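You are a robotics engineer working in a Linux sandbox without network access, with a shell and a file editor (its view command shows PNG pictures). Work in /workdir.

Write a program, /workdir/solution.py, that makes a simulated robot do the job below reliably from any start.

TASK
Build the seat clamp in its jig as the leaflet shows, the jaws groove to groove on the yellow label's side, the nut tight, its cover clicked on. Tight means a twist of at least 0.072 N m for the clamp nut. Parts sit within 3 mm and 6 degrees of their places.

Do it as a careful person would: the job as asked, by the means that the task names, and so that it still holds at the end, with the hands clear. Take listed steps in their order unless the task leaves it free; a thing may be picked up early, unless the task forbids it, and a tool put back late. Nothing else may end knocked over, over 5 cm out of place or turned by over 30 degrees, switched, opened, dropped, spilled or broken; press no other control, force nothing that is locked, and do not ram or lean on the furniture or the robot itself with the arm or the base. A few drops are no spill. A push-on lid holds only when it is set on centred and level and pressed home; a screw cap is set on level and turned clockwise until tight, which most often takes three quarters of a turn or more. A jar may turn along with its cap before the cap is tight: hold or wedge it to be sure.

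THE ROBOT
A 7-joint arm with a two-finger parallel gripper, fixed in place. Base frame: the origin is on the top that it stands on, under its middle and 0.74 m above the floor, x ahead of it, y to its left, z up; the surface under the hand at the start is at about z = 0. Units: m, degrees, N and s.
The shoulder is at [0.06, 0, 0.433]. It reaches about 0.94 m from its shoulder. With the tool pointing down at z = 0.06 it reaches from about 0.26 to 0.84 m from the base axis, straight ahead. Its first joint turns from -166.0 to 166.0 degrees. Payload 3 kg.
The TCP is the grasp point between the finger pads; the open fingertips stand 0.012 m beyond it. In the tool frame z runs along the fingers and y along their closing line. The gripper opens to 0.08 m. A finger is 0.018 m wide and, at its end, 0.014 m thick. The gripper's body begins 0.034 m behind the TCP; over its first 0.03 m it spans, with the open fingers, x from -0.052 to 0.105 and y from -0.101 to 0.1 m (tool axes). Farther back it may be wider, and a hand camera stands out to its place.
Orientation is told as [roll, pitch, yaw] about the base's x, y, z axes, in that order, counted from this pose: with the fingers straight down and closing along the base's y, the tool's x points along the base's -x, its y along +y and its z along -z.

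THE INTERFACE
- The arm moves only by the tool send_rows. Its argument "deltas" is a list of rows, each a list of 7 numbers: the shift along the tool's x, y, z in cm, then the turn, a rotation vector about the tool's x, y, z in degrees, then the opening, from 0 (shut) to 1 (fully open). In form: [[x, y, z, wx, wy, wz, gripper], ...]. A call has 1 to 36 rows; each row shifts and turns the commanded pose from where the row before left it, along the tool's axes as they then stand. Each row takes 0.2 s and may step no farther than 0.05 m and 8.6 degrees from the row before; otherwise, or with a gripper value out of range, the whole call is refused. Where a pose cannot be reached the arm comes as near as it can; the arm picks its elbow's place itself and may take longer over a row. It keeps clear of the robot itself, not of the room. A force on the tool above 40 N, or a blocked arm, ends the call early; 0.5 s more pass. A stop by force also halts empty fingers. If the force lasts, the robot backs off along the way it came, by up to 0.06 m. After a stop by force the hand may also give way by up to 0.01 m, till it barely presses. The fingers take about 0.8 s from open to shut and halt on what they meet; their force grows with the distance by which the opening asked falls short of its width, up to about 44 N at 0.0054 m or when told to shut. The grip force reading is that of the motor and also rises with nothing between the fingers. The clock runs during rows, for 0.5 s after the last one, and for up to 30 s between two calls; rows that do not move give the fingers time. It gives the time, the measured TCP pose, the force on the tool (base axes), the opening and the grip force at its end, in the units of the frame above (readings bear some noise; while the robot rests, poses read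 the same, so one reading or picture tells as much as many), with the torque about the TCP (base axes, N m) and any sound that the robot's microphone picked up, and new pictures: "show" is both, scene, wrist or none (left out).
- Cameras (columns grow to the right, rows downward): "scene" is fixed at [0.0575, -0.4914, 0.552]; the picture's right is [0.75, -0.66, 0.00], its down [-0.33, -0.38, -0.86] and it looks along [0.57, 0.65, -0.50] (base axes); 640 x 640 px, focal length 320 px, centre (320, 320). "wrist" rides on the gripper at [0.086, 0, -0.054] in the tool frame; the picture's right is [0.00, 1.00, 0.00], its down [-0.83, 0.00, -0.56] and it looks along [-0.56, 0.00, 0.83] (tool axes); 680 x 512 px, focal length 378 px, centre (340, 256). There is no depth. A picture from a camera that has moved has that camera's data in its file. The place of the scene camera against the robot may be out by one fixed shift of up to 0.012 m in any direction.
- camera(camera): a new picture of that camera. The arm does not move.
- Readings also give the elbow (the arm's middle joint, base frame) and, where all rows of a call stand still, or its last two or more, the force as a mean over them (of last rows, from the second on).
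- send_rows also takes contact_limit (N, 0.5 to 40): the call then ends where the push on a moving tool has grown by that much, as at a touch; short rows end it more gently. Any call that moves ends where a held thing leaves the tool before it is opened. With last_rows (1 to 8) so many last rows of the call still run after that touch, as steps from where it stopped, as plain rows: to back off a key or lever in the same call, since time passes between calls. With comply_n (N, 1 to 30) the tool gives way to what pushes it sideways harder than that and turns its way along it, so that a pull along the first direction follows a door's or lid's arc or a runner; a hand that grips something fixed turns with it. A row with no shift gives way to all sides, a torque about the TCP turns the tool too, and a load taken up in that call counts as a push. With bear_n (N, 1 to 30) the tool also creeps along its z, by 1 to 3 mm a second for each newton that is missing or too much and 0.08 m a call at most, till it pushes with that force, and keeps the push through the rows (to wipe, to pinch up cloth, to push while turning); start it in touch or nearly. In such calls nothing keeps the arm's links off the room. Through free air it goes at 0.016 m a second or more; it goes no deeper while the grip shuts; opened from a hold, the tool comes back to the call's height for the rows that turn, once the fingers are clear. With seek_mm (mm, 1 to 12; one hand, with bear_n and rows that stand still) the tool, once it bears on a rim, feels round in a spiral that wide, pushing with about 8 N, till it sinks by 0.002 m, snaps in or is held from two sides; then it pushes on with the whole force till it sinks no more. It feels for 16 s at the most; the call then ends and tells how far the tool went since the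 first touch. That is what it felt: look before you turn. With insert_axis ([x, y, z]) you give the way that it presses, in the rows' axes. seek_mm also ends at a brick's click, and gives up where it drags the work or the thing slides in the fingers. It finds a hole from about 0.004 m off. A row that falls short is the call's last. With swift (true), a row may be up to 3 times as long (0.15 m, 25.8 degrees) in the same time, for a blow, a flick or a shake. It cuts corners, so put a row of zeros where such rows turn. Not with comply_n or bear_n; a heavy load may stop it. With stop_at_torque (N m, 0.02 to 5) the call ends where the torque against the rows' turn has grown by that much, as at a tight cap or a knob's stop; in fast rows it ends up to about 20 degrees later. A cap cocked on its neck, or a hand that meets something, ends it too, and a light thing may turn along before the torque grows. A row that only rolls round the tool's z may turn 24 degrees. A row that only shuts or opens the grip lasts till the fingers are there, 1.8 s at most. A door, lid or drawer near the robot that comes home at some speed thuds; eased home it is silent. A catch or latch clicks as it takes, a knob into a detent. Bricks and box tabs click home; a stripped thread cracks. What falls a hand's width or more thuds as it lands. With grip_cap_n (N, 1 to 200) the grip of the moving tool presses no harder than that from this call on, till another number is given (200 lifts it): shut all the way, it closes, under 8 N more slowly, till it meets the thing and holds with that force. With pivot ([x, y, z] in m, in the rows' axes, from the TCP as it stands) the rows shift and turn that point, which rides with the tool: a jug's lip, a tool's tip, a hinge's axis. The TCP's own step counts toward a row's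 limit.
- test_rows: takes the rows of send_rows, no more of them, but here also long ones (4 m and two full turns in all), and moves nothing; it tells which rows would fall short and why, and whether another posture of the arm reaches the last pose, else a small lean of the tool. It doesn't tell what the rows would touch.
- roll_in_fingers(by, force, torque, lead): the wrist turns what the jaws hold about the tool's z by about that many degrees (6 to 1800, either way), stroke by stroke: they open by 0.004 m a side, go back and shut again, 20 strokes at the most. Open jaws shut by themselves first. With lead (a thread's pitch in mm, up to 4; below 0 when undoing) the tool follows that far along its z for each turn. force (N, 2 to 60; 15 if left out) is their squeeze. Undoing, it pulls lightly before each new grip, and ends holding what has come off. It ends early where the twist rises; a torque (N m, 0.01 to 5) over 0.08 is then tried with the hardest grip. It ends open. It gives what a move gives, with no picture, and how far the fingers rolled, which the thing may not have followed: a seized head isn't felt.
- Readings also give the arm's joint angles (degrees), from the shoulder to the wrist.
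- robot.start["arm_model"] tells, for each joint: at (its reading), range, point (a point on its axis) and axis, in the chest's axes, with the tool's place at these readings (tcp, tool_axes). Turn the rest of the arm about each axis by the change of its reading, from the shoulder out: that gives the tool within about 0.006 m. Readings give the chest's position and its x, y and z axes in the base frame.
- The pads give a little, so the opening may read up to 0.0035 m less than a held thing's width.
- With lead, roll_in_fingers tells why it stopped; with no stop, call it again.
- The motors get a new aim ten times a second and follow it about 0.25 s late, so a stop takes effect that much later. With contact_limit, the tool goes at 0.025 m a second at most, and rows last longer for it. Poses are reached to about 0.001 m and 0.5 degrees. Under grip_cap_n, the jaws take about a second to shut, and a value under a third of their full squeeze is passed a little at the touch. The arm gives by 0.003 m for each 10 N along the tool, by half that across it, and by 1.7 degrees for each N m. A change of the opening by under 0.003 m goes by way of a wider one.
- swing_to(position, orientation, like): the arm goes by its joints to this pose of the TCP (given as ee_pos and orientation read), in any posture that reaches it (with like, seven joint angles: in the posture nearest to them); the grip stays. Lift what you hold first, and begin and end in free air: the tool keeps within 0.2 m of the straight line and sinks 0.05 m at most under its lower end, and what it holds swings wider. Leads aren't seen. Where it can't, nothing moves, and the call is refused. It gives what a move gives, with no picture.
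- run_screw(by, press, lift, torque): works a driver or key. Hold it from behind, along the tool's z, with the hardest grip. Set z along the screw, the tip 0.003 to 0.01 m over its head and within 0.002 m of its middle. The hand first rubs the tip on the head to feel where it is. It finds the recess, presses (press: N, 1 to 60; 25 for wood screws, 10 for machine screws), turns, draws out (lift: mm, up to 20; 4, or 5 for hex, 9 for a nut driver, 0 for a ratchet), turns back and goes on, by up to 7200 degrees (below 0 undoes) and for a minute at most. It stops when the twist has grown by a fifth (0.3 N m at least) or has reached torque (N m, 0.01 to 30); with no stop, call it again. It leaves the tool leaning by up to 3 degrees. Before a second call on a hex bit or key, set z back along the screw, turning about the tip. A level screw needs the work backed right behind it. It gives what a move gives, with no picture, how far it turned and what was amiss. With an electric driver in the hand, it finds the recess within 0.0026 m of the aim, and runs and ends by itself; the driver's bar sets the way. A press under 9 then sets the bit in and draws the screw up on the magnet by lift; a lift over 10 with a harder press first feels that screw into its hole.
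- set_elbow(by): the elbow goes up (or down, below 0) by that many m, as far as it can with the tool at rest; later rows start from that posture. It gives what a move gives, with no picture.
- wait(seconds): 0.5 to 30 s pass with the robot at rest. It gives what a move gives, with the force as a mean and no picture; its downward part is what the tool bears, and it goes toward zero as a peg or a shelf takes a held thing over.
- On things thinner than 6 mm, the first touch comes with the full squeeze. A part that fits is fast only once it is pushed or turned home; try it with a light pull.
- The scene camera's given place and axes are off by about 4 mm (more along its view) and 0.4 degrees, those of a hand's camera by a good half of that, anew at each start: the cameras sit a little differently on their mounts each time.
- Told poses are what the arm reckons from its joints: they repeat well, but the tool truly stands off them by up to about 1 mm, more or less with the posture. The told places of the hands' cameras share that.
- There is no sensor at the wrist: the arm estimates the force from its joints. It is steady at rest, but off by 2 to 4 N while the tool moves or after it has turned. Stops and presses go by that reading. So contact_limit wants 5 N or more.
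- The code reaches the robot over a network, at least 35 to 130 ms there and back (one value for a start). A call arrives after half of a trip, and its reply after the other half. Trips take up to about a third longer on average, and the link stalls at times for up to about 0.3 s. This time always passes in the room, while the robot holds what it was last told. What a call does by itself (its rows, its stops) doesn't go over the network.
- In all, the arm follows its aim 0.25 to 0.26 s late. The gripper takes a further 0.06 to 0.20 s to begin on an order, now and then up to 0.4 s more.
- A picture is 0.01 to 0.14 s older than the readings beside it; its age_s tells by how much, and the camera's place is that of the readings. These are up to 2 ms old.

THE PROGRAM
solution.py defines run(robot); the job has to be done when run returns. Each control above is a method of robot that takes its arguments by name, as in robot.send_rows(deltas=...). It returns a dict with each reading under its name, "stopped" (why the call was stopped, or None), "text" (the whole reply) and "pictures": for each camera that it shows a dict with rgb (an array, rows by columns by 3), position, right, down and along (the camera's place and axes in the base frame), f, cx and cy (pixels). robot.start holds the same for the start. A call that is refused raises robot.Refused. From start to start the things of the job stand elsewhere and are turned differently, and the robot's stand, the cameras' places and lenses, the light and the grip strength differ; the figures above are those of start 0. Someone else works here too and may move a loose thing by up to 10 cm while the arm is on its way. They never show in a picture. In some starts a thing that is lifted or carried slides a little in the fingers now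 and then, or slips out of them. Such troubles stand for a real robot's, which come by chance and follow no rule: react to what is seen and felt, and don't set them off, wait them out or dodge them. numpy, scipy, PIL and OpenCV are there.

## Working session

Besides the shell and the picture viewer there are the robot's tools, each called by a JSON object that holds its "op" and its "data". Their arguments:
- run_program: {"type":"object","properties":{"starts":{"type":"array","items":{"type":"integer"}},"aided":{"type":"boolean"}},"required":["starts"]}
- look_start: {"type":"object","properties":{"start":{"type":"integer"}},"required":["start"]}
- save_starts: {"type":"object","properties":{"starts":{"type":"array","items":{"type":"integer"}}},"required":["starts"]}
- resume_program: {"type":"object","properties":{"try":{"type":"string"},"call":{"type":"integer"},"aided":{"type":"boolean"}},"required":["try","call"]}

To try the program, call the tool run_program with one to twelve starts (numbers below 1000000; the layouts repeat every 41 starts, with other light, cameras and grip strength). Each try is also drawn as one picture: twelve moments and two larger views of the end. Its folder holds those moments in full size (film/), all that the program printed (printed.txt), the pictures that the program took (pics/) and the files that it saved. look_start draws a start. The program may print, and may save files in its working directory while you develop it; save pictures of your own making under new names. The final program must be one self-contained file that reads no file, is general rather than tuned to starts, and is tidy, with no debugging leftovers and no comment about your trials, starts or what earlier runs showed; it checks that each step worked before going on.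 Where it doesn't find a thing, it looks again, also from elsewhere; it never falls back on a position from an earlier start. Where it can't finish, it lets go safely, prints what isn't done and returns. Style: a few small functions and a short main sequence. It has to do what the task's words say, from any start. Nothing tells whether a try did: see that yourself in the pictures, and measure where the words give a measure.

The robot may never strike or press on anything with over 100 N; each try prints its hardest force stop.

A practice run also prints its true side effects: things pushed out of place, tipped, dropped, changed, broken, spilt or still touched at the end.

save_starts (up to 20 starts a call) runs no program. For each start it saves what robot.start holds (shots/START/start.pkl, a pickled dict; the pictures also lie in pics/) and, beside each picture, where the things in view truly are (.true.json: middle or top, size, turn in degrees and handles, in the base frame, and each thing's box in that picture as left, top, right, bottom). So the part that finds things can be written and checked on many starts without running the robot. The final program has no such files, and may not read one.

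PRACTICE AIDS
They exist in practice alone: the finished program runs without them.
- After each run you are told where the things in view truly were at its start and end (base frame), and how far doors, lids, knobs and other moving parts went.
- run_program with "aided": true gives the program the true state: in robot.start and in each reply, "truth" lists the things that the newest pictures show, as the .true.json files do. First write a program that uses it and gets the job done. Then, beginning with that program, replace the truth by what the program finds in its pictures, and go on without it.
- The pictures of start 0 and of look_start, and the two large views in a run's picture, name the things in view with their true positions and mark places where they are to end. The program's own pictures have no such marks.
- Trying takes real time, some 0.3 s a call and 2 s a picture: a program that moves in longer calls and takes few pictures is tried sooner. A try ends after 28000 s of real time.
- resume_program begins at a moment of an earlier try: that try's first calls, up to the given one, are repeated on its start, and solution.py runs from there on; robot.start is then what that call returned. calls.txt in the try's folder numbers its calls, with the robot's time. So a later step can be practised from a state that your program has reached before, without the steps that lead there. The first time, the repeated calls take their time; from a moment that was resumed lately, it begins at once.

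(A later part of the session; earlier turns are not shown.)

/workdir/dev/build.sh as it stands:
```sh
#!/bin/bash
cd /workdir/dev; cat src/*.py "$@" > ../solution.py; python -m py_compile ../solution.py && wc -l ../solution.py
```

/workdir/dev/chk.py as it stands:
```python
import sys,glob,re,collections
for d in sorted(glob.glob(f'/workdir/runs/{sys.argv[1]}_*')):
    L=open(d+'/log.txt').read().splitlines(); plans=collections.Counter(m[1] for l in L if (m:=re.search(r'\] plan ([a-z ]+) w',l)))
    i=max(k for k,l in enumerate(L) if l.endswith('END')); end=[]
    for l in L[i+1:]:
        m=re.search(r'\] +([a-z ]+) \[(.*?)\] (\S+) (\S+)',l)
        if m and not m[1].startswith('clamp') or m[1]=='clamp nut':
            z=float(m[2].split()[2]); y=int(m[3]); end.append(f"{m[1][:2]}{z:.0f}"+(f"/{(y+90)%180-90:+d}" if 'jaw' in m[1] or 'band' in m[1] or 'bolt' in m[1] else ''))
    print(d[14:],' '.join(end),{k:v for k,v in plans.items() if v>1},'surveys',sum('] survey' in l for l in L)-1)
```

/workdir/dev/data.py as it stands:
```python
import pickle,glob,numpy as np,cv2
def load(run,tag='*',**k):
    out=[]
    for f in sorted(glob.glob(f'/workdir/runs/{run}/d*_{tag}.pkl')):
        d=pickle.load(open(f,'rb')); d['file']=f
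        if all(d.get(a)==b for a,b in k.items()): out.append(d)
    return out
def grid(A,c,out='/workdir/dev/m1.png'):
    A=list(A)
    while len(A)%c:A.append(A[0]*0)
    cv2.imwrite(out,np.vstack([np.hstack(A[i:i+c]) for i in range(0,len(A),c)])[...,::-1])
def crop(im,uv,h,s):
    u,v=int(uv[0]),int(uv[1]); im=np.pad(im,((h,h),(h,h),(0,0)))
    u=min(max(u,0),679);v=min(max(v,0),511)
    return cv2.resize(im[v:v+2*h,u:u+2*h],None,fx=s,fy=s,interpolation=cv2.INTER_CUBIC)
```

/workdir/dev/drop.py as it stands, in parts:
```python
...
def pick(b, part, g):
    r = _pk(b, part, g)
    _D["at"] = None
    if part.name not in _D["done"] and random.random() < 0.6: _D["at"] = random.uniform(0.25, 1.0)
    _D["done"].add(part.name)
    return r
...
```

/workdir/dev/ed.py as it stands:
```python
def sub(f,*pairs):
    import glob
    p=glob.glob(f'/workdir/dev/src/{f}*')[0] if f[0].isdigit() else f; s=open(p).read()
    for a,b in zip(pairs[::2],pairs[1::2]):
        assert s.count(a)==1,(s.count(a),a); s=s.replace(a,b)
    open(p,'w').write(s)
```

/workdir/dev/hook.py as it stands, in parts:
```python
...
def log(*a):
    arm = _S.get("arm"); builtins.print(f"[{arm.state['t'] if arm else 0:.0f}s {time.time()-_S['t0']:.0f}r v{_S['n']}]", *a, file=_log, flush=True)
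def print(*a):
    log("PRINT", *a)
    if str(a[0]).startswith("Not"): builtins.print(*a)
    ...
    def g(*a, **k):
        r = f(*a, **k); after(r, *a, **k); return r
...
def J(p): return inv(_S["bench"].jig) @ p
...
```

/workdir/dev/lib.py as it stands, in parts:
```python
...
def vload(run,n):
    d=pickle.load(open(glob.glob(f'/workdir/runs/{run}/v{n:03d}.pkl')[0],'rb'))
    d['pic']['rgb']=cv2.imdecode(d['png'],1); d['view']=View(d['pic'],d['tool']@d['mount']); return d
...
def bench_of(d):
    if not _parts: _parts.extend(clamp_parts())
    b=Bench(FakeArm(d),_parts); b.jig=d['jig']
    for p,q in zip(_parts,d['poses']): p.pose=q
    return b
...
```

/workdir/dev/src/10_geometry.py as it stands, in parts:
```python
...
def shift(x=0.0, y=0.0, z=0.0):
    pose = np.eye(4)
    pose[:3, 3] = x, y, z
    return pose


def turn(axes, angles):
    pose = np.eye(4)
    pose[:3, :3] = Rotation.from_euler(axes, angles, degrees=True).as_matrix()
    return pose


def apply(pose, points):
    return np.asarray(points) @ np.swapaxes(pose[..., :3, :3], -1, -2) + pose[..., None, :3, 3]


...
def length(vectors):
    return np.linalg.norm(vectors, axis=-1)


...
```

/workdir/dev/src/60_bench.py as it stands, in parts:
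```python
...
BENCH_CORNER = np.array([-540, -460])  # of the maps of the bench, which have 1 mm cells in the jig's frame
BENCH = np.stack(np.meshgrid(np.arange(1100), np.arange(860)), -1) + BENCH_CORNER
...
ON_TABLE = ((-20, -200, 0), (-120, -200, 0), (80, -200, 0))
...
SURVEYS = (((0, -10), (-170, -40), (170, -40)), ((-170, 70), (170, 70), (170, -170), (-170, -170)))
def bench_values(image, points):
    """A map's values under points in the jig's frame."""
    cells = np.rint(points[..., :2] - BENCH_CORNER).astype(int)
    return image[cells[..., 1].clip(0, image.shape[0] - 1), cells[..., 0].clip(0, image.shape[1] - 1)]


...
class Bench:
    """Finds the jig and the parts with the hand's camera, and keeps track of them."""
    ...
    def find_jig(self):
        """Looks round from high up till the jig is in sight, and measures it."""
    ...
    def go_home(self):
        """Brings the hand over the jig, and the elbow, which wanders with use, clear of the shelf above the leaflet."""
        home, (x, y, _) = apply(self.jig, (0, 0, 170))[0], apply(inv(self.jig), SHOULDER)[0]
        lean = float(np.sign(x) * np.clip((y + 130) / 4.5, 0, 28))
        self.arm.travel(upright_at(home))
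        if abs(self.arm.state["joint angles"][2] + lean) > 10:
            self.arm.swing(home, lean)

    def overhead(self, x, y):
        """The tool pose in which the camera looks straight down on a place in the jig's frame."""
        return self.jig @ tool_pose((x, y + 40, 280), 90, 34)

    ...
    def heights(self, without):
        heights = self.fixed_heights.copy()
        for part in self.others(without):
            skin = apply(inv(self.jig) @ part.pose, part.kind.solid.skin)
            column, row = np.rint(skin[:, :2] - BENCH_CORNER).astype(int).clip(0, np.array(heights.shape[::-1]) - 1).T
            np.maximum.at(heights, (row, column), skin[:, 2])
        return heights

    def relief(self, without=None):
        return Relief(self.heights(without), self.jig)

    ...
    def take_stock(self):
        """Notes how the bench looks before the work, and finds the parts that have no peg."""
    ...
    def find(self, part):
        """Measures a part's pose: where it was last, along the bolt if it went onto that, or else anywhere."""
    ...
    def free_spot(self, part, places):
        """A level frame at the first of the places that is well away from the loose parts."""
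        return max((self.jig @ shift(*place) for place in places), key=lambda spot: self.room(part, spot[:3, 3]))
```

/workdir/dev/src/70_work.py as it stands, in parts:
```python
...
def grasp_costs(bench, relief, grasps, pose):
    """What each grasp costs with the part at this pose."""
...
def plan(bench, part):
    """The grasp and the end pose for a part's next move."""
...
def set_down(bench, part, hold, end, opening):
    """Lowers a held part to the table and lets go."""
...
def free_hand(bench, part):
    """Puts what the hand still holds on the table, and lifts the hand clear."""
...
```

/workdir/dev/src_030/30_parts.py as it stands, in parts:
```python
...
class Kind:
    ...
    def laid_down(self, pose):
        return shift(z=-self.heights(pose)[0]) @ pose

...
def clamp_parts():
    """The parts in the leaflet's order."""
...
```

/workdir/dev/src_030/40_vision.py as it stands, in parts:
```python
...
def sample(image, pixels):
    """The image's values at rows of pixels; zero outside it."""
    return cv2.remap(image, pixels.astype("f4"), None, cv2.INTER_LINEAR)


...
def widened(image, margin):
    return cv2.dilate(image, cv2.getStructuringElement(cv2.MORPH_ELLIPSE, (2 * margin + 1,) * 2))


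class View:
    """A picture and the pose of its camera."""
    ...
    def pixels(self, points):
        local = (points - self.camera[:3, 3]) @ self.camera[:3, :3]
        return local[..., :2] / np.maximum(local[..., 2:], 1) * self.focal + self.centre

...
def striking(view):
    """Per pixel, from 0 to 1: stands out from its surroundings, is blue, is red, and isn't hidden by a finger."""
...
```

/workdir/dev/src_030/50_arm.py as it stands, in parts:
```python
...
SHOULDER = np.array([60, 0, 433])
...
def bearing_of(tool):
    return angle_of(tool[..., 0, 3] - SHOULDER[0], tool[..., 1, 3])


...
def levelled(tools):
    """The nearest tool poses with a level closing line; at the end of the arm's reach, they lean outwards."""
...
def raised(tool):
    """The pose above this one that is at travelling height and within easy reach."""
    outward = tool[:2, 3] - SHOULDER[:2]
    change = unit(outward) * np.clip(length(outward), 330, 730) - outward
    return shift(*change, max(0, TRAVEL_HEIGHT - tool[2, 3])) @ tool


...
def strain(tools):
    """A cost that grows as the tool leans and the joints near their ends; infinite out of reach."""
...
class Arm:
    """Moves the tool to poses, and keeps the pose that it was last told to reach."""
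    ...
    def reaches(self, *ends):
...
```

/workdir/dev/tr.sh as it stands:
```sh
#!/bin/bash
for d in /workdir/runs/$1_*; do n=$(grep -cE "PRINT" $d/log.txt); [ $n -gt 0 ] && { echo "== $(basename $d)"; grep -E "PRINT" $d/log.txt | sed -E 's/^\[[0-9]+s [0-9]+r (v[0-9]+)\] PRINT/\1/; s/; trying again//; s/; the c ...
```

{"op": "run_program", "data": {"starts": [306,394,395,396,399,400,406,407], "aided": true}}

```text
start 306: the program ran to its end; ended at 939 s after 478 calls; force stops 0; side effects: none; picture: runs/035_start306/film.png
truly, at the start (base frame, m): square bolt middle [0.718, 0.201, 0.049], turned -135.0 degrees; washer middle [0.576, 0.3, 0.025], turned -135.0 degrees; black jaw middle [0.624, 0.351, 0.028], turned -135.0 degrees; silver jaw middle [0.681, 0.295, 0.028], turned 45.0 degrees; post band middle [0.565, 0.046, 0.024], turned -41.0 degrees; silver jaw middle [0.412, 0.026, 0.028], turned -135.0 degrees; black jaw middle [0.356, 0.083, 0.028], turned 45.0 degrees; washer middle [0.407, 0.131, 0.025], turned -135.0 degrees; clamp nut middle [0.463, 0.074, 0.028], turned -135.0 degrees; nut cover middle [0.266, -0.015, 0.007], turned 72.0 degrees; clamp jig middle [0.548, 0.159, 0.033], turned -135.0 degrees; clamp work board middle [0.569, 0.138, 0.015], turned -135.0 degrees
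truly, at the end (base frame, m): silver jaw middle [0.539, 0.167, 0.047], turned 45.0 degrees; post band middle [0.552, 0.155, 0.061], turned -134.0 degrees; black jaw middle [0.539, 0.167, 0.083], turned 44.0 degrees; nut cover middle [0.541, 0.166, 0.097], turned -153.0 degrees; clamp jig middle [0.548, 0.159, 0.033], turned -135.0 degrees; clamp work board middle [0.569, 0.138, 0.015], turned -135.0 degrees; clamp leaflet middle [0.727, -0.079, 0.133], turned -135.0 degrees

start 394: the program ran to its end; ended at 784 s after 421 calls; force stops 0; side effects: none; picture: runs/035_start394/film.png
truly, at the start (base frame, m): square bolt middle [0.315, 0.65, 0.049], turned -90.0 degrees; black jaw middle [0.143, 0.69, 0.028], turned -90.0 degrees; silver jaw middle [0.223, 0.69, 0.028], turned 90.0 degrees; post band middle [0.071, 0.732, 0.012], turned -17.0 degrees; silver jaw middle [0.223, 0.31, 0.028], turned -90.0 degrees; black jaw middle [0.143, 0.31, 0.028], turned 90.0 degrees; nut cover middle [0.146, 0.563, 0.019], turned 114.0 degrees; clamp leaflet middle [0.524, 0.537, 0.133], turned -90.0 degrees; clamp work board middle [0.255, 0.5, 0.015], turned -90.0 degrees; clamp jig middle [0.225, 0.5, 0.033], turned -90.0 degrees
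truly, at the end (base frame, m): silver jaw middle [0.213, 0.5, 0.047], turned 89.0 degrees; post band middle [0.231, 0.501, 0.061], turned -88.0 degrees; black jaw middle [0.213, 0.5, 0.083], turned 89.0 degrees; nut cover middle [0.215, 0.5, 0.097], turned -53.0 degrees; clamp jig middle [0.225, 0.5, 0.033], turned -90.0 degrees; clamp work board middle [0.255, 0.5, 0.015], turned -90.0 degrees; clamp leaflet middle [0.524, 0.537, 0.133], turned -90.0 degrees

start 395: the program ran to its end; ended at 853 s after 438 calls; force stops 0; side effects: none; picture: runs/035_start395/film.png
truly, at the start (base frame, m): square bolt middle [0.237, -0.612, 0.049], turned 135.0 degrees; washer middle [0.336, -0.47, 0.025], turned 135.0 degrees; black jaw middle [0.387, -0.518, 0.028], turned 135.0 degrees; silver jaw middle [0.33, -0.575, 0.028], turned -45.0 degrees; post band middle [0.086, -0.478, 0.024], turned -7.0 degrees; silver jaw middle [0.062, -0.306, 0.028], turned 135.0 degrees; black jaw middle [0.118, -0.25, 0.028], turned -45.0 degrees; washer middle [0.166, -0.3, 0.025], turned 135.0 degrees; clamp nut middle [0.11, -0.357, 0.028], turned 135.0 degrees; nut cover middle [0.252, -0.162, 0.007], turned -151.0 degrees; clamp leaflet middle [-0.009, -0.673, 0.133], turned 134.0 degrees; clamp jig middle [0.195, -0.442, 0.033], turned 135.0 degrees; clamp work board middle [0.173, -0.463, 0.015], turned 135.0 degrees
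truly, at the end (base frame, m): post band middle [0.19, -0.446, 0.061], turned 135.0 degrees; black jaw middle [0.203, -0.433, 0.083], turned -47.0 degrees; nut cover middle [0.202, -0.435, 0.097], turned 160.0 degrees; clamp jig middle [0.195, -0.442, 0.033], turned 135.0 degrees; clamp work board middle [0.173, -0.463, 0.015], turned 135.0 degrees; clamp leaflet middle [-0.009, -0.673, 0.133], turned 134.0 degrees

start 396: the program ran to its end; ended at 834 s after 448 calls; force stops 0; side effects: none; picture: runs/035_start396/film.png
truly, at the start (base frame, m): square bolt middle [0.753, 0.237, 0.049], turned -135.0 degrees; washer middle [0.612, 0.336, 0.025], turned -135.0 degrees; black jaw middle [0.66, 0.387, 0.028], turned -135.0 degrees; silver jaw middle [0.716, 0.33, 0.028], turned 45.0 degrees; post band middle [0.787, 0.396, 0.02], turned -28.0 degrees; silver jaw middle [0.448, 0.062, 0.028], turned -135.0 degrees; black jaw middle [0.391, 0.118, 0.028], turned 45.0 degrees; washer middle [0.442, 0.166, 0.025], turned -135.0 degrees; clamp nut middle [0.499, 0.11, 0.028], turned -135.0 degrees; nut cover middle [0.682, 0.115, 0.019], turned -78.0 degrees
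truly, at the end (base frame, m): silver jaw middle [0.575, 0.203, 0.047], turned 45.0 degrees; post band middle [0.588, 0.191, 0.061], turned -134.0 degrees; silver jaw middle [0.575, 0.203, 0.075], turned -135.0 degrees; black jaw middle [0.575, 0.203, 0.083], turned 45.0 degrees; nut cover middle [0.576, 0.202, 0.097], turned -60.0 degrees; clamp jig middle [0.583, 0.194, 0.033], turned -135.0 degrees; clamp work board middle [0.605, 0.173, 0.015], turned -135.0 degrees; clamp leaflet middle [0.799, -0.021, 0.133], turned -135.0 degrees

start 399: the program ran to its end; ended at 768 s after 423 calls; force stops 0; side effects: none; picture: runs/035_start399/film.png
truly, at the start (base frame, m): square bolt middle [0.647, 0.343, 0.049], turned -135.0 degrees; washer middle [0.506, 0.442, 0.025], turned -135.0 degrees; black jaw middle [0.554, 0.493, 0.028], turned -135.0 degrees; silver jaw middle [0.61, 0.436, 0.028], turned 45.0 degrees; post band middle [0.316, 0.342, 0.012], turned 150.0 degrees; silver jaw middle [0.342, 0.168, 0.028], turned -135.0 degrees; black jaw middle [0.285, 0.224, 0.028], turned 45.0 degrees; washer middle [0.336, 0.272, 0.025], turned -135.0 degrees; clamp nut middle [0.392, 0.216, 0.028], turned -135.0 degrees; nut cover middle [0.397, 0.335, 0.019], turned 175.0 degrees; clamp jig middle [0.477, 0.3, 0.033], turned -135.0 degrees; clamp work board middle [0.499, 0.279, 0.015], turned -135.0 degrees
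truly, at the end (base frame, m): black jaw middle [0.469, 0.309, 0.04], turned -137.0 degrees; silver jaw middle [0.469, 0.308, 0.047], turned 43.0 degrees; post band middle [0.482, 0.297, 0.061], turned -134.0 degrees; silver jaw middle [0.469, 0.309, 0.075], turned -135.0 degrees; black jaw middle [0.469, 0.309, 0.083], turned 45.0 degrees; nut cover middle [0.47, 0.308, 0.097], turned 36.0 degrees; clamp jig middle [0.477, 0.3, 0.033], turned -135.0 degrees; clamp work board middle [0.499, 0.279, 0.015], turned -135.0 degrees; clamp leaflet middle [0.697, 0.094, 0.133], turned -134.0 degrees

start 400: the program ran to its end; ended at 773 s after 411 calls; force stops 0; side effects: none; picture: runs/035_start400/film.png
truly, at the start (base frame, m): square bolt middle [0.718, 0.272, 0.049], turned -135.0 degrees; washer middle [0.576, 0.371, 0.025], turned -135.0 degrees; black jaw middle [0.624, 0.422, 0.028], turned -135.0 degrees; silver jaw middle [0.681, 0.365, 0.028], turned 45.0 degrees; post band middle [0.352, 0.282, 0.012], turned -171.0 degrees; silver jaw middle [0.412, 0.097, 0.028], turned -135.0 degrees; black jaw middle [0.356, 0.153, 0.028], turned 45.0 degrees; washer middle [0.407, 0.201, 0.025], turned -135.0 degrees; clamp nut middle [0.463, 0.145, 0.028], turned -135.0 degrees; nut cover middle [0.412, 0.386, 0.007], turned 5.0 degrees
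truly, at the end (base frame, m): silver jaw middle [0.54, 0.238, 0.047], turned 44.0 degrees; post band middle [0.552, 0.226, 0.061], turned -133.0 degrees; black jaw middle [0.54, 0.238, 0.083], turned 43.0 degrees; nut cover middle [0.541, 0.237, 0.097], turned -12.0 degrees; clamp jig middle [0.548, 0.23, 0.033], turned -135.0 degrees; clamp work board middle [0.569, 0.208, 0.015], turned -135.0 degrees; clamp leaflet middle [0.763, 0.012, 0.133], turned -137.0 degrees

start 406: the program ran to its end; ended at 942 s after 490 calls; force stops 0; side effects: none; picture: runs/035_start406/film.png
truly, at the start (base frame, m): square bolt middle [0.753, 0.237, 0.049], turned -135.0 degrees; washer middle [0.612, 0.336, 0.025], turned -135.0 degrees; black jaw middle [0.66, 0.387, 0.028], turned -135.0 degrees; silver jaw middle [0.716, 0.33, 0.028], turned 45.0 degrees; post band middle [0.793, 0.306, 0.024], turned -54.0 degrees; silver jaw middle [0.448, 0.062, 0.028], turned -135.0 degrees; black jaw middle [0.391, 0.118, 0.028], turned 45.0 degrees; washer middle [0.442, 0.166, 0.025], turned -135.0 degrees; clamp nut middle [0.499, 0.11, 0.028], turned -135.0 degrees; nut cover middle [0.639, -0.039, 0.007], turned 106.0 degrees; clamp leaflet middle [0.797, -0.035, 0.133], turned -135.0 degrees; clamp jig middle [0.583, 0.194, 0.033], turned -135.0 degrees
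truly, at the end (base frame, m): black jaw middle [0.575, 0.203, 0.04], turned -138.0 degrees; silver jaw middle [0.575, 0.203, 0.047], turned 43.0 degrees; post band middle [0.588, 0.191, 0.061], turned -133.0 degrees; silver jaw middle [0.575, 0.203, 0.075], turned -134.0 degrees; black jaw middle [0.575, 0.203, 0.083], turned 47.0 degrees; nut cover middle [0.576, 0.202, 0.097], turned -144.0 degrees; clamp jig middle [0.583, 0.194, 0.033], turned -135.0 degrees; clamp work board middle [0.605, 0.173, 0.015], turned -135.0 degrees; clamp leaflet middle [0.797, -0.035, 0.133], turned -135.0 degrees

start 407: the program ran to its end; ended at 804 s after 443 calls; force stops 0; side effects: none; picture: runs/035_start407/film.png
truly, at the start (base frame, m): square bolt middle [0.753, 0.237, 0.049], turned -135.0 degrees; washer middle [0.612, 0.336, 0.025], turned -135.0 degrees; black jaw middle [0.66, 0.387, 0.028], turned -135.0 degrees; silver jaw middle [0.716, 0.33, 0.028], turned 45.0 degrees; post band middle [0.796, 0.39, 0.019], turned -48.0 degrees; silver jaw middle [0.448, 0.061, 0.028], turned -135.0 degrees; black jaw middle [0.391, 0.118, 0.028], turned 45.0 degrees; washer middle [0.442, 0.166, 0.025], turned -135.0 degrees; clamp nut middle [0.499, 0.109, 0.028], turned -135.0 degrees; nut cover middle [0.456, 0.225, 0.019], turned -20.0 degrees; clamp leaflet middle [0.801, -0.023, 0.133], turned -134.0 degrees; clamp jig middle [0.583, 0.194, 0.033], turned -135.0 degrees; clamp work board middle [0.605, 0.173, 0.015], turned -135.0 degrees
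truly, at the end (base frame, m): black jaw middle [0.575, 0.203, 0.04], turned -137.0 degrees; silver jaw middle [0.575, 0.202, 0.047], turned 43.0 degrees; post band middle [0.588, 0.19, 0.061], turned -134.0 degrees; silver jaw middle [0.575, 0.203, 0.075], turned -136.0 degrees; black jaw middle [0.575, 0.203, 0.083], turned 44.0 degrees; nut cover middle [0.576, 0.202, 0.097], turned -28.0 degrees; clamp jig middle [0.583, 0.194, 0.033], turned -135.0 degrees; clamp work board middle [0.605, 0.173, 0.015], turned -135.0 degrees; clamp leaflet middle [0.801, -0.023, 0.133], turned -134.0 degrees
```

```bash
cd /workdir/dev; ./tr.sh 035 | cut -c1-240; python chk.py 035; awk '/has moved/{f=1} f' ../runs/035_start306/log.txt | grep -E "accept|plan|unreach|STOP" | cut -c1-200; grep -E "(plan|accept) (cover|band)|PRINT" ../runs/035_start406/log.txt | cut -c1-200
```

```text
== 035_start306
  1 v58 upper black jaw: stopped in row 7: the held thing left the tool
== 035_start396
  1 v49 band: its place in the fingers is unclear
== 035_start406
  1 v95 cover: it sits too badly in the fingers
035_start306 sq61/-2 bl40/+0 si47/+0 po61/+1 si75/-1 bl83/-1 wa87 nu97 {'upper black jaw': 2, 'cover': 3} surveys 0
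035_start394 sq61/-2 bl40/+0 si47/-1 po61/+2 si75/-1 bl83/-1 wa87 nu97 {} surveys 0
035_start395 sq61/-2 wa35 bl40/-2 si47/+0 po61/+0 si75/+0 bl83/-2 wa87 nu97 {} surveys 0
035_start396 sq62/-3 wa36 bl40/-2 si48/+0 po62/+1 si76/+0 bl84/+0 wa88 nu98 {'band': 2} surveys 0
035_start399 sq61/-3 wa35 bl40/-2 si47/-2 po61/+1 si75/+0 bl83/+0 wa87 cl92 nu97 {} surveys 0
035_start400 sq60/-2 bl40/-1 si46/-1 po60/+2 si74/-2 bl82/-2 wa86 nu96 {} surveys 0
035_start406 sq61/-3 wa35 bl40/-3 si47/-2 po61/+2 si75/+1 bl83/+2 wa87 cl92 nu97 {'cover': 4} surveys 0
035_start407 sq61/-2 wa35 bl40/-2 si47/-2 po61/+1 si75/-1 bl83/-1 wa87 cl92 nu97 {'band': 2} surveys 0
[50s 99r v11] accept band [0.66, 0.61, 0.61, 0.36] [-210.9   76.1   23.5] misfit [-37.9   4.2   3.1  80.5] ERR [ 1.  -0.3  1. ] tilt 5/5 tyaw 81
[67s 125r v13] accept cover [0.58, 0.58, 0.54, 0.54] [124.8 214.3   6.8] misfit [ -89.9 -175.   -41.7   -0. ] ERR [-0.5 -0.3  0. ] tilt 180/180 tyaw -119
[311s 431r v45] accept band [0.71, 0.68] [-211.2   76.6   23.4] misfit [-38.    4.4   2.5  80.5] ERR [0.9 0.  0.9] tilt 5/5 tyaw 81
[311s 433r v45] plan band w 22.0 37.0 cost 0.0 [-230.1   79.5   37.9] yaw 170 pitch -20 -> [ 0.  20.2 94.6] yaw 90 pitch -15
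[354s 489r v50] accept band [0.46, 0.43] [-0.4 -0.5 61.4] misfit [-0.   0.2  0.2  0.1] ERR [-0.1 -0.2  0.7] tilt 0/0 tyaw 0
[749s 1108r v86] accept cover [0.6, 0.38] [124.7 214.4   6.7] misfit [ -90.  -177.9   19.6   -0. ] ERR [-0.4  0.  -0. ] tilt 179/180 tyaw -119
[749s 1121r v86] plan cover w 23.4 29.4 cost 2.2 [122.8 205.7  14.1] yaw 77 pitch -16 -> [ -11.3 -200.    14.1] yaw 180 pitch -15
[792s 1153r v89] accept cover [0.63, 0.27] [ -20.4 -199.3    6.9] misfit [ -89.8  -46.9 -172.    -0. ] ERR [0.2 0.2 0.1] tilt 178/180 tyaw -17
[792s 1164r v89] plan cover w 23.4 38.4 cost 1.0 [ -20.2 -204.9   16.3] yaw 90 pitch -30 -> [-65.  -99.5  29.2] yaw -90 pitch 60
[839s 1211r v92] accept cover [0.53, 0.44] [-67.1 -89.7  23.7] misfit [-73.  -90.   -0.7   0. ] ERR [ 0.4 -0.4 -0. ] tilt 90/90 tyaw -180
[839s 1222r v92] plan cover w 23.4 38.4 cost 1.0 [-67.1 -85.   33.7] yaw -89 pitch -25 -> [ -8.6  -5.  101.3] yaw -150 pitch 65
[869s 1248r v95] PRINT cover: it sits too badly in the fingers; trying again
[897s 1268r v97] accept cover [0.5, 0.2] [ -18.7 -206.3    6.7] misfit [-90.    0.1   0.3  -0. ] ERR [-0.2  0.9 -0. ] tilt 0/0 tyaw 8
[897s 1275r v97] plan cover w 23.4 38.4 cost 0.4 [ -18.7 -206.4   13.7] yaw 109 pitch -0 -> [ -0.   -0.  103.7] yaw 90 pitch 0
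[937s 1306r v102] accept cover [0.52, 0.34] [-0.1 -0.5 97.3] misfit [ 0.6 -0.1  0.9 -0. ] ERR [0.2 0.2 0.5] tilt 1/0 tyaw -9
```

```bash
cd /workdir/dev; awk '/ v(4[4-9]|5[0-6])\]/' ../runs/035_start396/log.txt | cut -c1-200; cat drop.py; cat > move.py <<'E'

def run(robot):
    bench = Bench(Arm(robot), clamp_parts()); bench.find_jig(); bench.take_stock(); arm = bench.arm
    rng = np.random.default_rng(int(abs(robot.start["pictures"]["wrist"]["rgb"].astype(int).sum())))
    def carry(part, places):
        for _ in range(3):
            try:
                bench.go_home(); bench.find(part); relief = bench.relief(part)
                if places is None:
                    grasp, end = plan(bench, part)
                    if length((end - bench.jig)[:2, 3]) < 1: end = bench.free_spot(part, ON_TABLE) @ part.kind.laid_down(inv(bench.jig) @ end)
                else:
                    G_ = part.kind.grasps; rest = part.kind.laid_down(shift(*-part.middle) @ part.pose); H = widened(bench.heights(part), 5); grasp = None
                    for place in places:
                        end = shift(*place[:2]) @ turn("z", rng.uniform(0, 360)) @ rest; g = bench_values(H, apply(inv(bench.jig) @ end, part.kind.solid.skin))
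                        if np.ptp(g) > 0.5 or g.max() > 15: continue
                        end = shift(z=g.max()) @ end
                        c = grasp_costs(bench, relief, G_, part.pose) + grasp_costs(bench, relief, G_, end) + G_.cost
                        if np.isfinite(c.min()) and arm.reaches(levelled(part.pose @ G_[c.argmin()].pose), levelled(end @ G_[c.argmin()].pose)): grasp = G_[c.argmin()]; break
                    if grasp is None: log("no place"); return False
                old = part.pose
                set_down(bench, part, pick(bench, part, grasp), end, grasp.opening)
                if places is not None: log("=== HIDDEN", part.name, end[:3, 3], J(end)[:3, 3]); part.pose = None
                else: log("=== FETCHED", part.name)
                return True
            except Trouble as t:
                print(f"{part.name}: {t}"); free_hand(bench, part)
        log("=== FAILED", part.name)
    b = bearing_of(bench.jig); side = np.sign(apply(inv(bench.jig), SHOULDER)[0][0])
    near = lambda: [apply(shift(60) @ turn("z", b + rng.uniform(-25, 25)), (r, 0, 0))[0] for r in np.arange(140, 260, 3)]
    near_ = lambda: [p for p in near() if -230 < apply(inv(bench.jig), p)[0][1] < 200]
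    back = lambda: [apply(bench.jig, (side * rng.uniform(290, 380), rng.uniform(120, 215), 0))[0] for _ in range(30)]
    jig = lambda: [apply(bench.jig, (rng.choice([-1, 1]) * r, rng.uniform(-60, 80), 0))[0] for r in np.arange(66, 130, 1)]
    for k, places in ((9, near_), (4, near_), (9, back), (9, jig), (4, jig)):
        try:
            if carry(bench.parts[k], places()): carry(bench.parts[k], None)
        except Missing as m: log("=== MISSING", m); break
    log("END")
E
./build.sh hook.py move.py
```

```text
[299s 427r v45] accept lower silver jaw [0.43, 0.3] [-0.2  0.4 46.9] misfit [ 0.5  0.1 -0.3  0.5] ERR [ 0.2 -0.2 -0.5] tilt 180/180 tyaw -178
[310s 436r v47] accept band [0.63, 0.62] [-272.7   17.4   26.1] misfit [-35.3 -22.5 -17.2 106.5] ERR [ 0.3  0.  -0.7] tilt 24/25 tyaw 107
[310s 437r v47] plan band w 22.0 37.0 cost 0.4 [-292.8   12.3   33.4] yaw -163 pitch -22 -> [ 0.  16.  96.6] yaw 90 pitch -45
[323s 445r v48] lower -0.0 err [-0.7  0. ] z 32.9  
[325s 449r v48] picked 21.1 26.5 [ 0.1  0.  -0.3]
[333s 460r v49] PRINT band: its place in the fingers is unclear; trying again
[342s 469r v49] lower 20.2 err [-0.  -0.9] z 33.8 n the tool changed by as much  
[356s 482r v51] reject band [0.11, 0.1]
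[356s 493r v51] accept band [0.63, 0.58, 0.58, 0.58] [ -29.  -224.9   10.8] misfit [-50.6   4.9  -0.8 -17.5] ERR [ 0.3 -0.8 -0.3] tilt 5/5 tyaw -17
[356s 500r v51] plan band w 22.0 37.0 cost 0.0 [ -23.1 -206.    25.6] yaw -108 pitch 5 -> [ 0.  21.  94.7] yaw -90 pitch -0
[379s 508r v52] lower -0.2 err [-0.5  0.5] z 25.0  
[381s 510r v52] picked 21.7 26.3 [-0.7  0.   0.2]
[386s 521r v53] hold [ 0.2 -0.   1.3] [-0.1  0.4 -0. ] ERR [-0.1 -0.4  0.1] tilt 0/0 tyaw -0 jig [576.  201.5]
[389s 527r v54] hold [-0.3  0.   0.2] [-0.1  0.1 -0. ] ERR [-0.1 -0.6 -0.8] tilt 0/0 tyaw -0 jig [575.8 201.7]
[397s 541r v54] lower 2.6 err [0.1 0.5] z 75.2 n the tool changed by as much  
[409s 553r v56] accept band [0.47, 0.45] [-0.3  0.5 61.1] misfit [-0.3 -0.2  0.2  0.4] ERR [-0.1 -0.7 -0.4] tilt 0/0 tyaw -0

# dev only: drop parts on purpose to practise the recovery
import random
_mv, _pk = Arm.move, pick; _D = {"at": None, "done": set()}
def pick(b, part, g):
    r = _pk(b, part, g)
    _D["at"] = None
    if part.name not in _D["done"] and random.random() < 0.6: _D["at"] = random.uniform(0.25, 1.0)
    _D["done"].add(part.name)
    return r
def _move(arm, *path, step=20):
    if _D["at"] and arm.opening == 0:
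        rows = arm.rows([arm.aim, *path], step); n = max(1, int(len(rows) * _D["at"])); _D["at"] = None
        arm.send(rows[:n]); arm.aim = arm.tool; arm.grip(min(80, arm.width + 12)); arm.grip(0); log("DROPPED", tl(arm.tool))
        raise Trouble("dropped")
    _mv(arm, *path, step=step)
Arm.move = _move
def tighten(b, n): n.pose = shift(z=-0) @ n.pose; b.parts[9].seat[2, 3] += 7.6
_in = install
def install(b, part):
    try: _in(b, part)
    except (Trouble, Missing) as e:
        print("Not installed", part.name, e)
        for pl in SURVEYS[0] + SURVEYS[1]:
            with suppress(Trouble):
                b.arm.travel(b.overhead(*pl)); b.arm.look()
                for t in _S["truth"]:
                    if t["name"] == _TN.get(part.name, part.name[6:]): log("   LOST?", t["name"], apply(inv(b.jig), np.array(t["centre"]) * 1000)[0], t.get("tilt"))
        raise
1368 ../solution.py
```

{"op": "run_program", "data": {"starts": [306,395,308,208], "aided": true}}

```text
start 306: the program ran to its end; ended at 494 s after 258 calls; force stops 0; side effects: none; picture: runs/036_start306/film.png
truly, at the start (base frame, m): square bolt middle [0.718, 0.201, 0.049], turned -135.0 degrees; washer middle [0.576, 0.3, 0.025], turned -135.0 degrees; black jaw middle [0.624, 0.351, 0.028], turned -135.0 degrees; silver jaw middle [0.681, 0.295, 0.028], turned 45.0 degrees; post band middle [0.565, 0.046, 0.024], turned -41.0 degrees; silver jaw middle [0.412, 0.026, 0.028], turned -135.0 degrees; black jaw middle [0.356, 0.083, 0.028], turned 45.0 degrees; washer middle [0.407, 0.131, 0.025], turned -135.0 degrees; clamp nut middle [0.463, 0.074, 0.028], turned -135.0 degrees; nut cover middle [0.266, -0.015, 0.007], turned 72.0 degrees; clamp jig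 middle [0.548, 0.159, 0.033], turned -135.0 degrees; clamp work board middle [0.569, 0.138, 0.015], turned -135.0 degrees
truly, at the end (base frame, m): post band middle [0.522, 0.277, 0.024], turned -135.0 degrees; silver jaw middle [0.412, 0.026, 0.028], turned -135.0 degrees; black jaw middle [0.356, 0.083, 0.028], turned 45.0 degrees; nut cover middle [0.428, -0.205, 0.007], turned -56.0 degrees; clamp leaflet middle [0.727, -0.079, 0.133], turned -135.0 degrees; clamp work board middle [0.569, 0.138, 0.015], turned -135.0 degrees; clamp jig middle [0.548, 0.159, 0.033], turned -135.0 degrees

start 395: the program ran to its end; ended at 540 s after 281 calls; force stops 0; side effects: none; picture: runs/036_start395/film.png
truly, at the start (base frame, m): square bolt middle [0.237, -0.612, 0.049], turned 135.0 degrees; washer middle [0.336, -0.47, 0.025], turned 135.0 degrees; black jaw middle [0.387, -0.518, 0.028], turned 135.0 degrees; silver jaw middle [0.33, -0.575, 0.028], turned -45.0 degrees; post band middle [0.086, -0.478, 0.024], turned -7.0 degrees; silver jaw middle [0.062, -0.306, 0.028], turned 135.0 degrees; black jaw middle [0.118, -0.25, 0.028], turned -45.0 degrees; washer middle [0.166, -0.3, 0.025], turned 135.0 degrees; clamp nut middle [0.11, -0.357, 0.028], turned 135.0 degrees; nut cover middle [0.252, -0.162, 0.007], turned -151.0 degrees; clamp leaflet middle [-0.009, -0.673, 0.133], turned 134.0 degrees; clamp jig middle [0.195, -0.442, 0.033], turned 135.0 degrees; clamp work board middle [0.173, -0.463, 0.015], turned 135.0 degrees
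truly, at the end (base frame, m): square bolt middle [0.237, -0.612, 0.049], turned 135.0 degrees; washer middle [0.336, -0.47, 0.025], turned 135.0 degrees; black jaw middle [0.387, -0.518, 0.028], turned 135.0 degrees; silver jaw middle [0.33, -0.575, 0.028], turned -45.0 degrees; post band middle [0.277, -0.247, 0.012], turned 136.0 degrees; silver jaw middle [0.062, -0.306, 0.028], turned 135.0 degrees; black jaw middle [0.118, -0.25, 0.028], turned -45.0 degrees; washer middle [0.166, -0.3, 0.025], turned 135.0 degrees; clamp nut middle [0.11, -0.357, 0.028], turned 135.0 degrees; nut cover middle [-0.173, -0.334, 0.007], turned -134.0 degrees; clamp jig middle [0.195, -0.442, 0.033], turned 135.0 degrees; clamp work board middle [0.173, -0.463, 0.015], turned 135.0 degrees; yellow cloth middle [0.499, -0.819, 0.018], its own corners [[0.555, -0.71, 0.001], [0.514, -0.798, 0.001], [0.483, -0.969, 0.001], [0.46, -0.794, 0.055]], 21% lying open

start 308: the program ran to its end; ended at 387 s after 210 calls; force stops 0; side effects: none; picture: runs/036_start308/film.png
truly, at the start (base frame, m): square bolt middle [0.6, -0.265, 0.049], turned -180.0 degrees; washer middle [0.57, -0.095, 0.025], turned 180.0 degrees; black jaw middle [0.64, -0.093, 0.028], turned -180.0 degrees; silver jaw middle [0.64, -0.173, 0.028], turned 0.0 degrees; post band middle [0.374, -0.011, 0.012], turned -107.0 degrees; silver jaw middle [0.26, -0.173, 0.028], turned 180.0 degrees; black jaw middle [0.26, -0.093, 0.028], turned 0.0 degrees; washer middle [0.33, -0.095, 0.025], turned 180.0 degrees; clamp nut middle [0.33, -0.175, 0.028], turned 180.0 degrees; nut cover middle [0.549, -0.158, 0.019], turned 161.0 degrees; clamp leaflet middle [0.393, -0.483, 0.133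], turned -179.0 degrees; clamp jig middle [0.45, -0.175, 0.033], turned 180.0 degrees; clamp work board middle [0.45, -0.205, 0.015], turned 180.0 degrees
truly, at the end (base frame, m): square bolt middle [0.6, -0.265, 0.049], turned 180.0 degrees; washer middle [0.57, -0.095, 0.025], turned -180.0 degrees; black jaw middle [0.64, -0.093, 0.028], turned 180.0 degrees; silver jaw middle [0.64, -0.173, 0.028], turned 0.0 degrees; post band middle [0.372, 0.021, 0.012], turned 179.0 degrees; silver jaw middle [0.26, -0.173, 0.028], turned 180.0 degrees; black jaw middle [0.26, -0.093, 0.028], turned 0.0 degrees; washer middle [0.33, -0.095, 0.025], turned 180.0 degrees; clamp nut middle [0.33, -0.175, 0.028], turned -180.0 degrees; clamp jig middle [0.45, -0.175, 0.033], turned 180.0 degrees; clamp work board middle [0.45, -0.205, 0.015], turned 180.0 degrees; yellow cloth middle [0.932, -0.226, 0.018], its own corners [[0.894, -0.11, 0.001], [0.927, -0.201, 0.001], [1.026, -0.344, 0.001], [0.886, -0.237, 0.055]], 21% lying open

start 208: the program ran to its end; ended at 384 s after 213 calls; force stops 0; side effects: none; picture: runs/036_start208/film.png
truly, at the start (base frame, m): square bolt middle [0.315, 0.65, 0.049], turned -90.0 degrees; washer middle [0.145, 0.62, 0.025], turned -90.0 degrees; black jaw middle [0.143, 0.69, 0.028], turned -90.0 degrees; silver jaw middle [0.223, 0.69, 0.028], turned 90.0 degrees; post band middle [0.082, 0.39, 0.012], turned 127.0 degrees; silver jaw middle [0.223, 0.31, 0.028], turned -90.0 degrees; black jaw middle [0.143, 0.31, 0.028], turned 90.0 degrees; washer middle [0.145, 0.38, 0.025], turned -90.0 degrees; nut cover middle [0.393, 0.461, 0.019], turned 137.0 degrees; clamp leaflet middle [0.523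, 0.499, 0.133], turned -90.0 degrees; clamp jig middle [0.225, 0.5, 0.033], turned -90.0 degrees; clamp work board middle [0.255, 0.5, 0.015], turned -90.0 degrees
truly, at the end (base frame, m): washer middle [0.145, 0.62, 0.025], turned -90.0 degrees; black jaw middle [0.143, 0.69, 0.028], turned -90.0 degrees; silver jaw middle [0.223, 0.69, 0.028], turned 90.0 degrees; post band middle [0.026, 0.418, 0.012], turned -90.0 degrees; washer middle [0.145, 0.38, 0.025], turned -90.0 degrees; clamp nut middle [0.225, 0.38, 0.028], turned -90.0 degrees; clamp jig middle [0.225, 0.5, 0.033], turned -90.0 degrees; clamp work board middle [0.255, 0.5, 0.015], turned -90.0 degrees
```

```bash
cd /workdir/dev; for d in ../runs/036_*; do echo $d; grep -E "===|PRINT|no place|STOP" $d/log.txt | sed -E 's/^\[[0-9]+s [0-9]+r //' | cut -c1-150; done
```

```text
../runs/036_start208
v16] === HIDDEN cover [211.5 173.1   6.7] [326.9  -2.    7. ]
v22] === FETCHED cover
v25] === HIDDEN band [165.9 182.1  10.9] [317.9 -47.6  11.2]
v31] === FETCHED band
v34] === HIDDEN cover [405.  133.6   6.6] [365.9 191.6   6.9]
v48] === MISSING the cover is nowhere in sight
../runs/036_start306
v16] === HIDDEN cover [187.5  71.2   6.7] [ 317.2 -182.6    6.7]
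v22] === FETCHED cover
v25] STOP stopped in row 3: the held thing left the tool; the commanded pose is now the measured one [ 67.6 102.8  60.3] yaw 94 pitch -21 [38.8, 46.0,
v25] PRINT band: stopped in row 3: the held thing left the tool; the commanded pose is now the measured one
v28] === HIDDEN band [186.2  43.2  10.8] [ 337.9 -163.8   10.8]
v34] === FETCHED band
v37] === HIDDEN cover [ 426.4 -205.6    6.9] [343.9 182.    6.9]
v59] === MISSING the cover is nowhere in sight
../runs/036_start308
v16] === HIDDEN cover [208.9   4.5   6.8] [ 241.1 -169.5    7. ]
v22] === FETCHED cover
v25] === HIDDEN band [178.5 -91.7  23.3] [271.6 -73.4  23.5]
v31] === FETCHED band
v34] === HIDDEN cover [  96.3 -348.3    6.7] [354.  183.1   7.1]
v48] === MISSING the cover is nowhere in sight
../runs/036_start395
v17] === HIDDEN cover [ 164.9 -118.2    6.6] [ 250.4 -198.1    6.2]
v23] === FETCHED cover
v26] PRINT band: it has moved
v38] === HIDDEN band [ 181.  -114.4   10.8] [ 241.7 -212.2   10.3]
v44] STOP stopped in row 3: the held thing left the tool; the commanded pose is now the measured one [ 228.9 -201.3   54.7] yaw -142 pitch 35 [-63.4, 
v44] PRINT band: stopped in row 3: the held thing left the tool; the commanded pose is now the measured one
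v47] === FETCHED band
v50] === HIDDEN cover [-173.8 -336.3    6.7] [335.9 195.6   6.2]
v64] === MISSING the cover is nowhere in sight
```

```bash
cd /workdir/dev; cat > p7.py <<'E'
from lib import *
import json
d=vload('034_start306',105); b=bench_of(d); ims=[]; seen=set(); pts=[]
S=eval(sys.argv[1]) if len(sys.argv)>1 else SURVEYS[0]+SURVEYS[1]
clear=striking(d['view'])[...,3]; L=[]
for s in range(41):
    T={}
    for f in glob.glob(f'/workdir/shots/{s}/pics/*.true.json'):
        tj=json.load(open(f)); tj=tj if isinstance(tj,list) else tj.get('things',tj)
        T.update({t['name']:t for t in tj})
    if 'square bolt' not in T: continue
    jig=shift(*np.array(T['square bolt']['centre'])*1000)@turn('z',T['square bolt']['yaw'])@shift(150,-100,-49); L.append((s,jig))
    pts+=[apply(inv(jig),np.array(T[n]['centre'])*1000)[0] for n in ('post band','nut cover') if n in T]
    if s==5: print(T.get('clamp leaflet'))
print(np.min(pts,0),np.max(pts,0))
for s,b.jig in L:
    if s not in (0,1,3,4,9,20,21,23,13): continue
    P=apply(b.jig,np.dstack([BENCH,np.full(BENCH.shape[:2],6)])); tot=0; ok=[]
    for pl in S:
        t=raised(b.overhead(*pl)); ok.append(int(np.isfinite(strain(t[None]))[0]))
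        if ok[-1]: tot=tot+sample(clear,View(d['pic'],t@d['mount']).pixels(P))
    im=np.dstack([np.clip(tot,0,3)*70+(tot>0)*40]*3).astype('u1'); im[...,0][length(P[...,:2]-SHOULDER[:2])>850]=120; b.__dict__.pop('fixed_heights',None); im[...,2][b.fixed_heights>10]=255
    for p in pts: cv2.circle(im,tuple((p[:2]-BENCH_CORNER).astype(int).tolist()),6,(255,0,0),-1)
    ims.append(cv2.resize(im[::-1],None,fx=.3,fy=.3)); print(s,ok)
grid(ims,3)
E
OMP_NUM_THREADS=1 python p7.py
```

```text
{'name': 'clamp leaflet', 'centre': [0.476, 0.496, 0.133], 'size': [0.42, 0.193, 0.265], 'yaw': -92.0, 'tilt': 0, 'foot_top_z': [0.0, 0.265], 'box': [138, 217, 351, 374]}
[-288.59 -228.8     7.  ] [322.35 214.55  24.  ]
0 [1, 1, 1, 1, 1, 1, 1]
1 [1, 1, 1, 1, 1, 1, 1]
3 [1, 1, 1, 1, 1, 1, 1]
4 [1, 1, 1, 1, 1, 1, 1]
9 [1, 1, 1, 1, 1, 1, 1]
13 [1, 1, 1, 1, 1, 1, 1]
20 [1, 1, 1, 1, 1, 1, 1]
21 [1, 1, 1, 1, 1, 1, 1]
23 [1, 1, 1, 1, 1, 1, 1]
```

```bash
cd /workdir/dev; cp m1.png m2.png; OMP_NUM_THREADS=1 python p7.py '((0,-10),(-170,-40),(170,-40),(-320,70),(-130,70),(130,70),(340,90),(170,-170),(-170,-170))' | tail -9; python -c "
import cv2,numpy as np
a,b=cv2.imread('m2.png'),cv2.imread('m1.png'); cv2.imwrite('m1.png',cv2.resize(np.hstack([a,b]),None,fx=.7,fy=.7,interpolation=cv2.INTER_AREA))"
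```

```text
0 [1, 1, 1, 1, 1, 1, 1, 1, 1]
1 [1, 1, 1, 1, 1, 1, 1, 1, 1]
3 [1, 1, 1, 1, 1, 1, 1, 1, 1]
4 [1, 1, 1, 1, 1, 1, 1, 1, 1]
9 [1, 1, 1, 1, 1, 1, 1, 1, 1]
13 [1, 1, 1, 1, 1, 1, 1, 1, 1]
20 [1, 1, 1, 1, 1, 1, 1, 1, 1]
21 [1, 1, 1, 1, 1, 1, 1, 1, 1]
23 [1, 1, 1, 1, 1, 1, 1, 1, 1]
```

View /workdir/dev/m1.png

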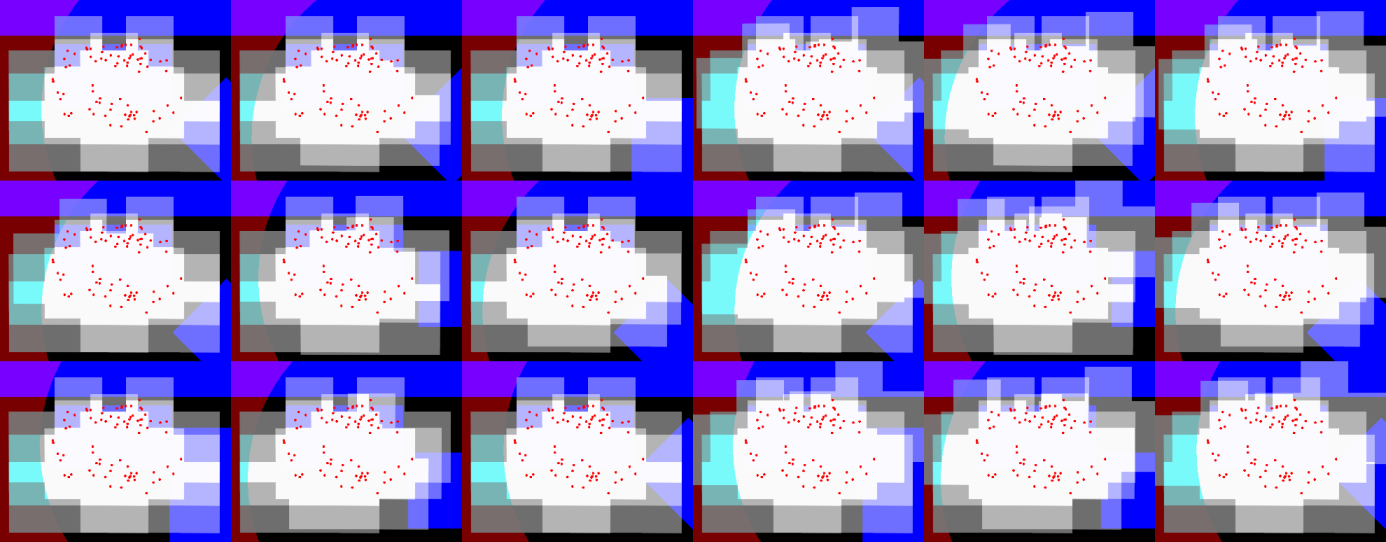

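```bash
cd /workdir/dev; cat > e3.py <<'E'
from ed import sub
sub('60','''SURVEYS = (((0, -10), (-170, -40), (170, -40)), ((-170, 70), (170, 70), (170, -170), (-170, -170)))
''','''SURVEYS = (  # rounds of places to look down from
    ((0, -10), (-170, -40), (170, -40)),
    ((-320, 70), (-130, 70), (130, 70), (340, 90), (170, -170), (-170, -170)),
)
''','''(self.overhead(*place) for place in places)''','''(raised(self.overhead(*place)) for place in places)''')
E
python e3.py; sed -i 's/for k, places in ((9, near_), (4, near_), (9, back), (9, jig), (4, jig))/for k, places in ((9, back), (9, jig), (4, jig), (4, leaf), (9, leaf))/; s/^    jig = lambda/    leaf = lambda: [apply(bench.jig, (rng.uniform(-200, 200), r, 0))[0] for r in np.arange(225, 150, -1)]\n    jig = lambda/' move.py; ./build.sh hook.py move.py
```

```text
1372 ../solution.py
```

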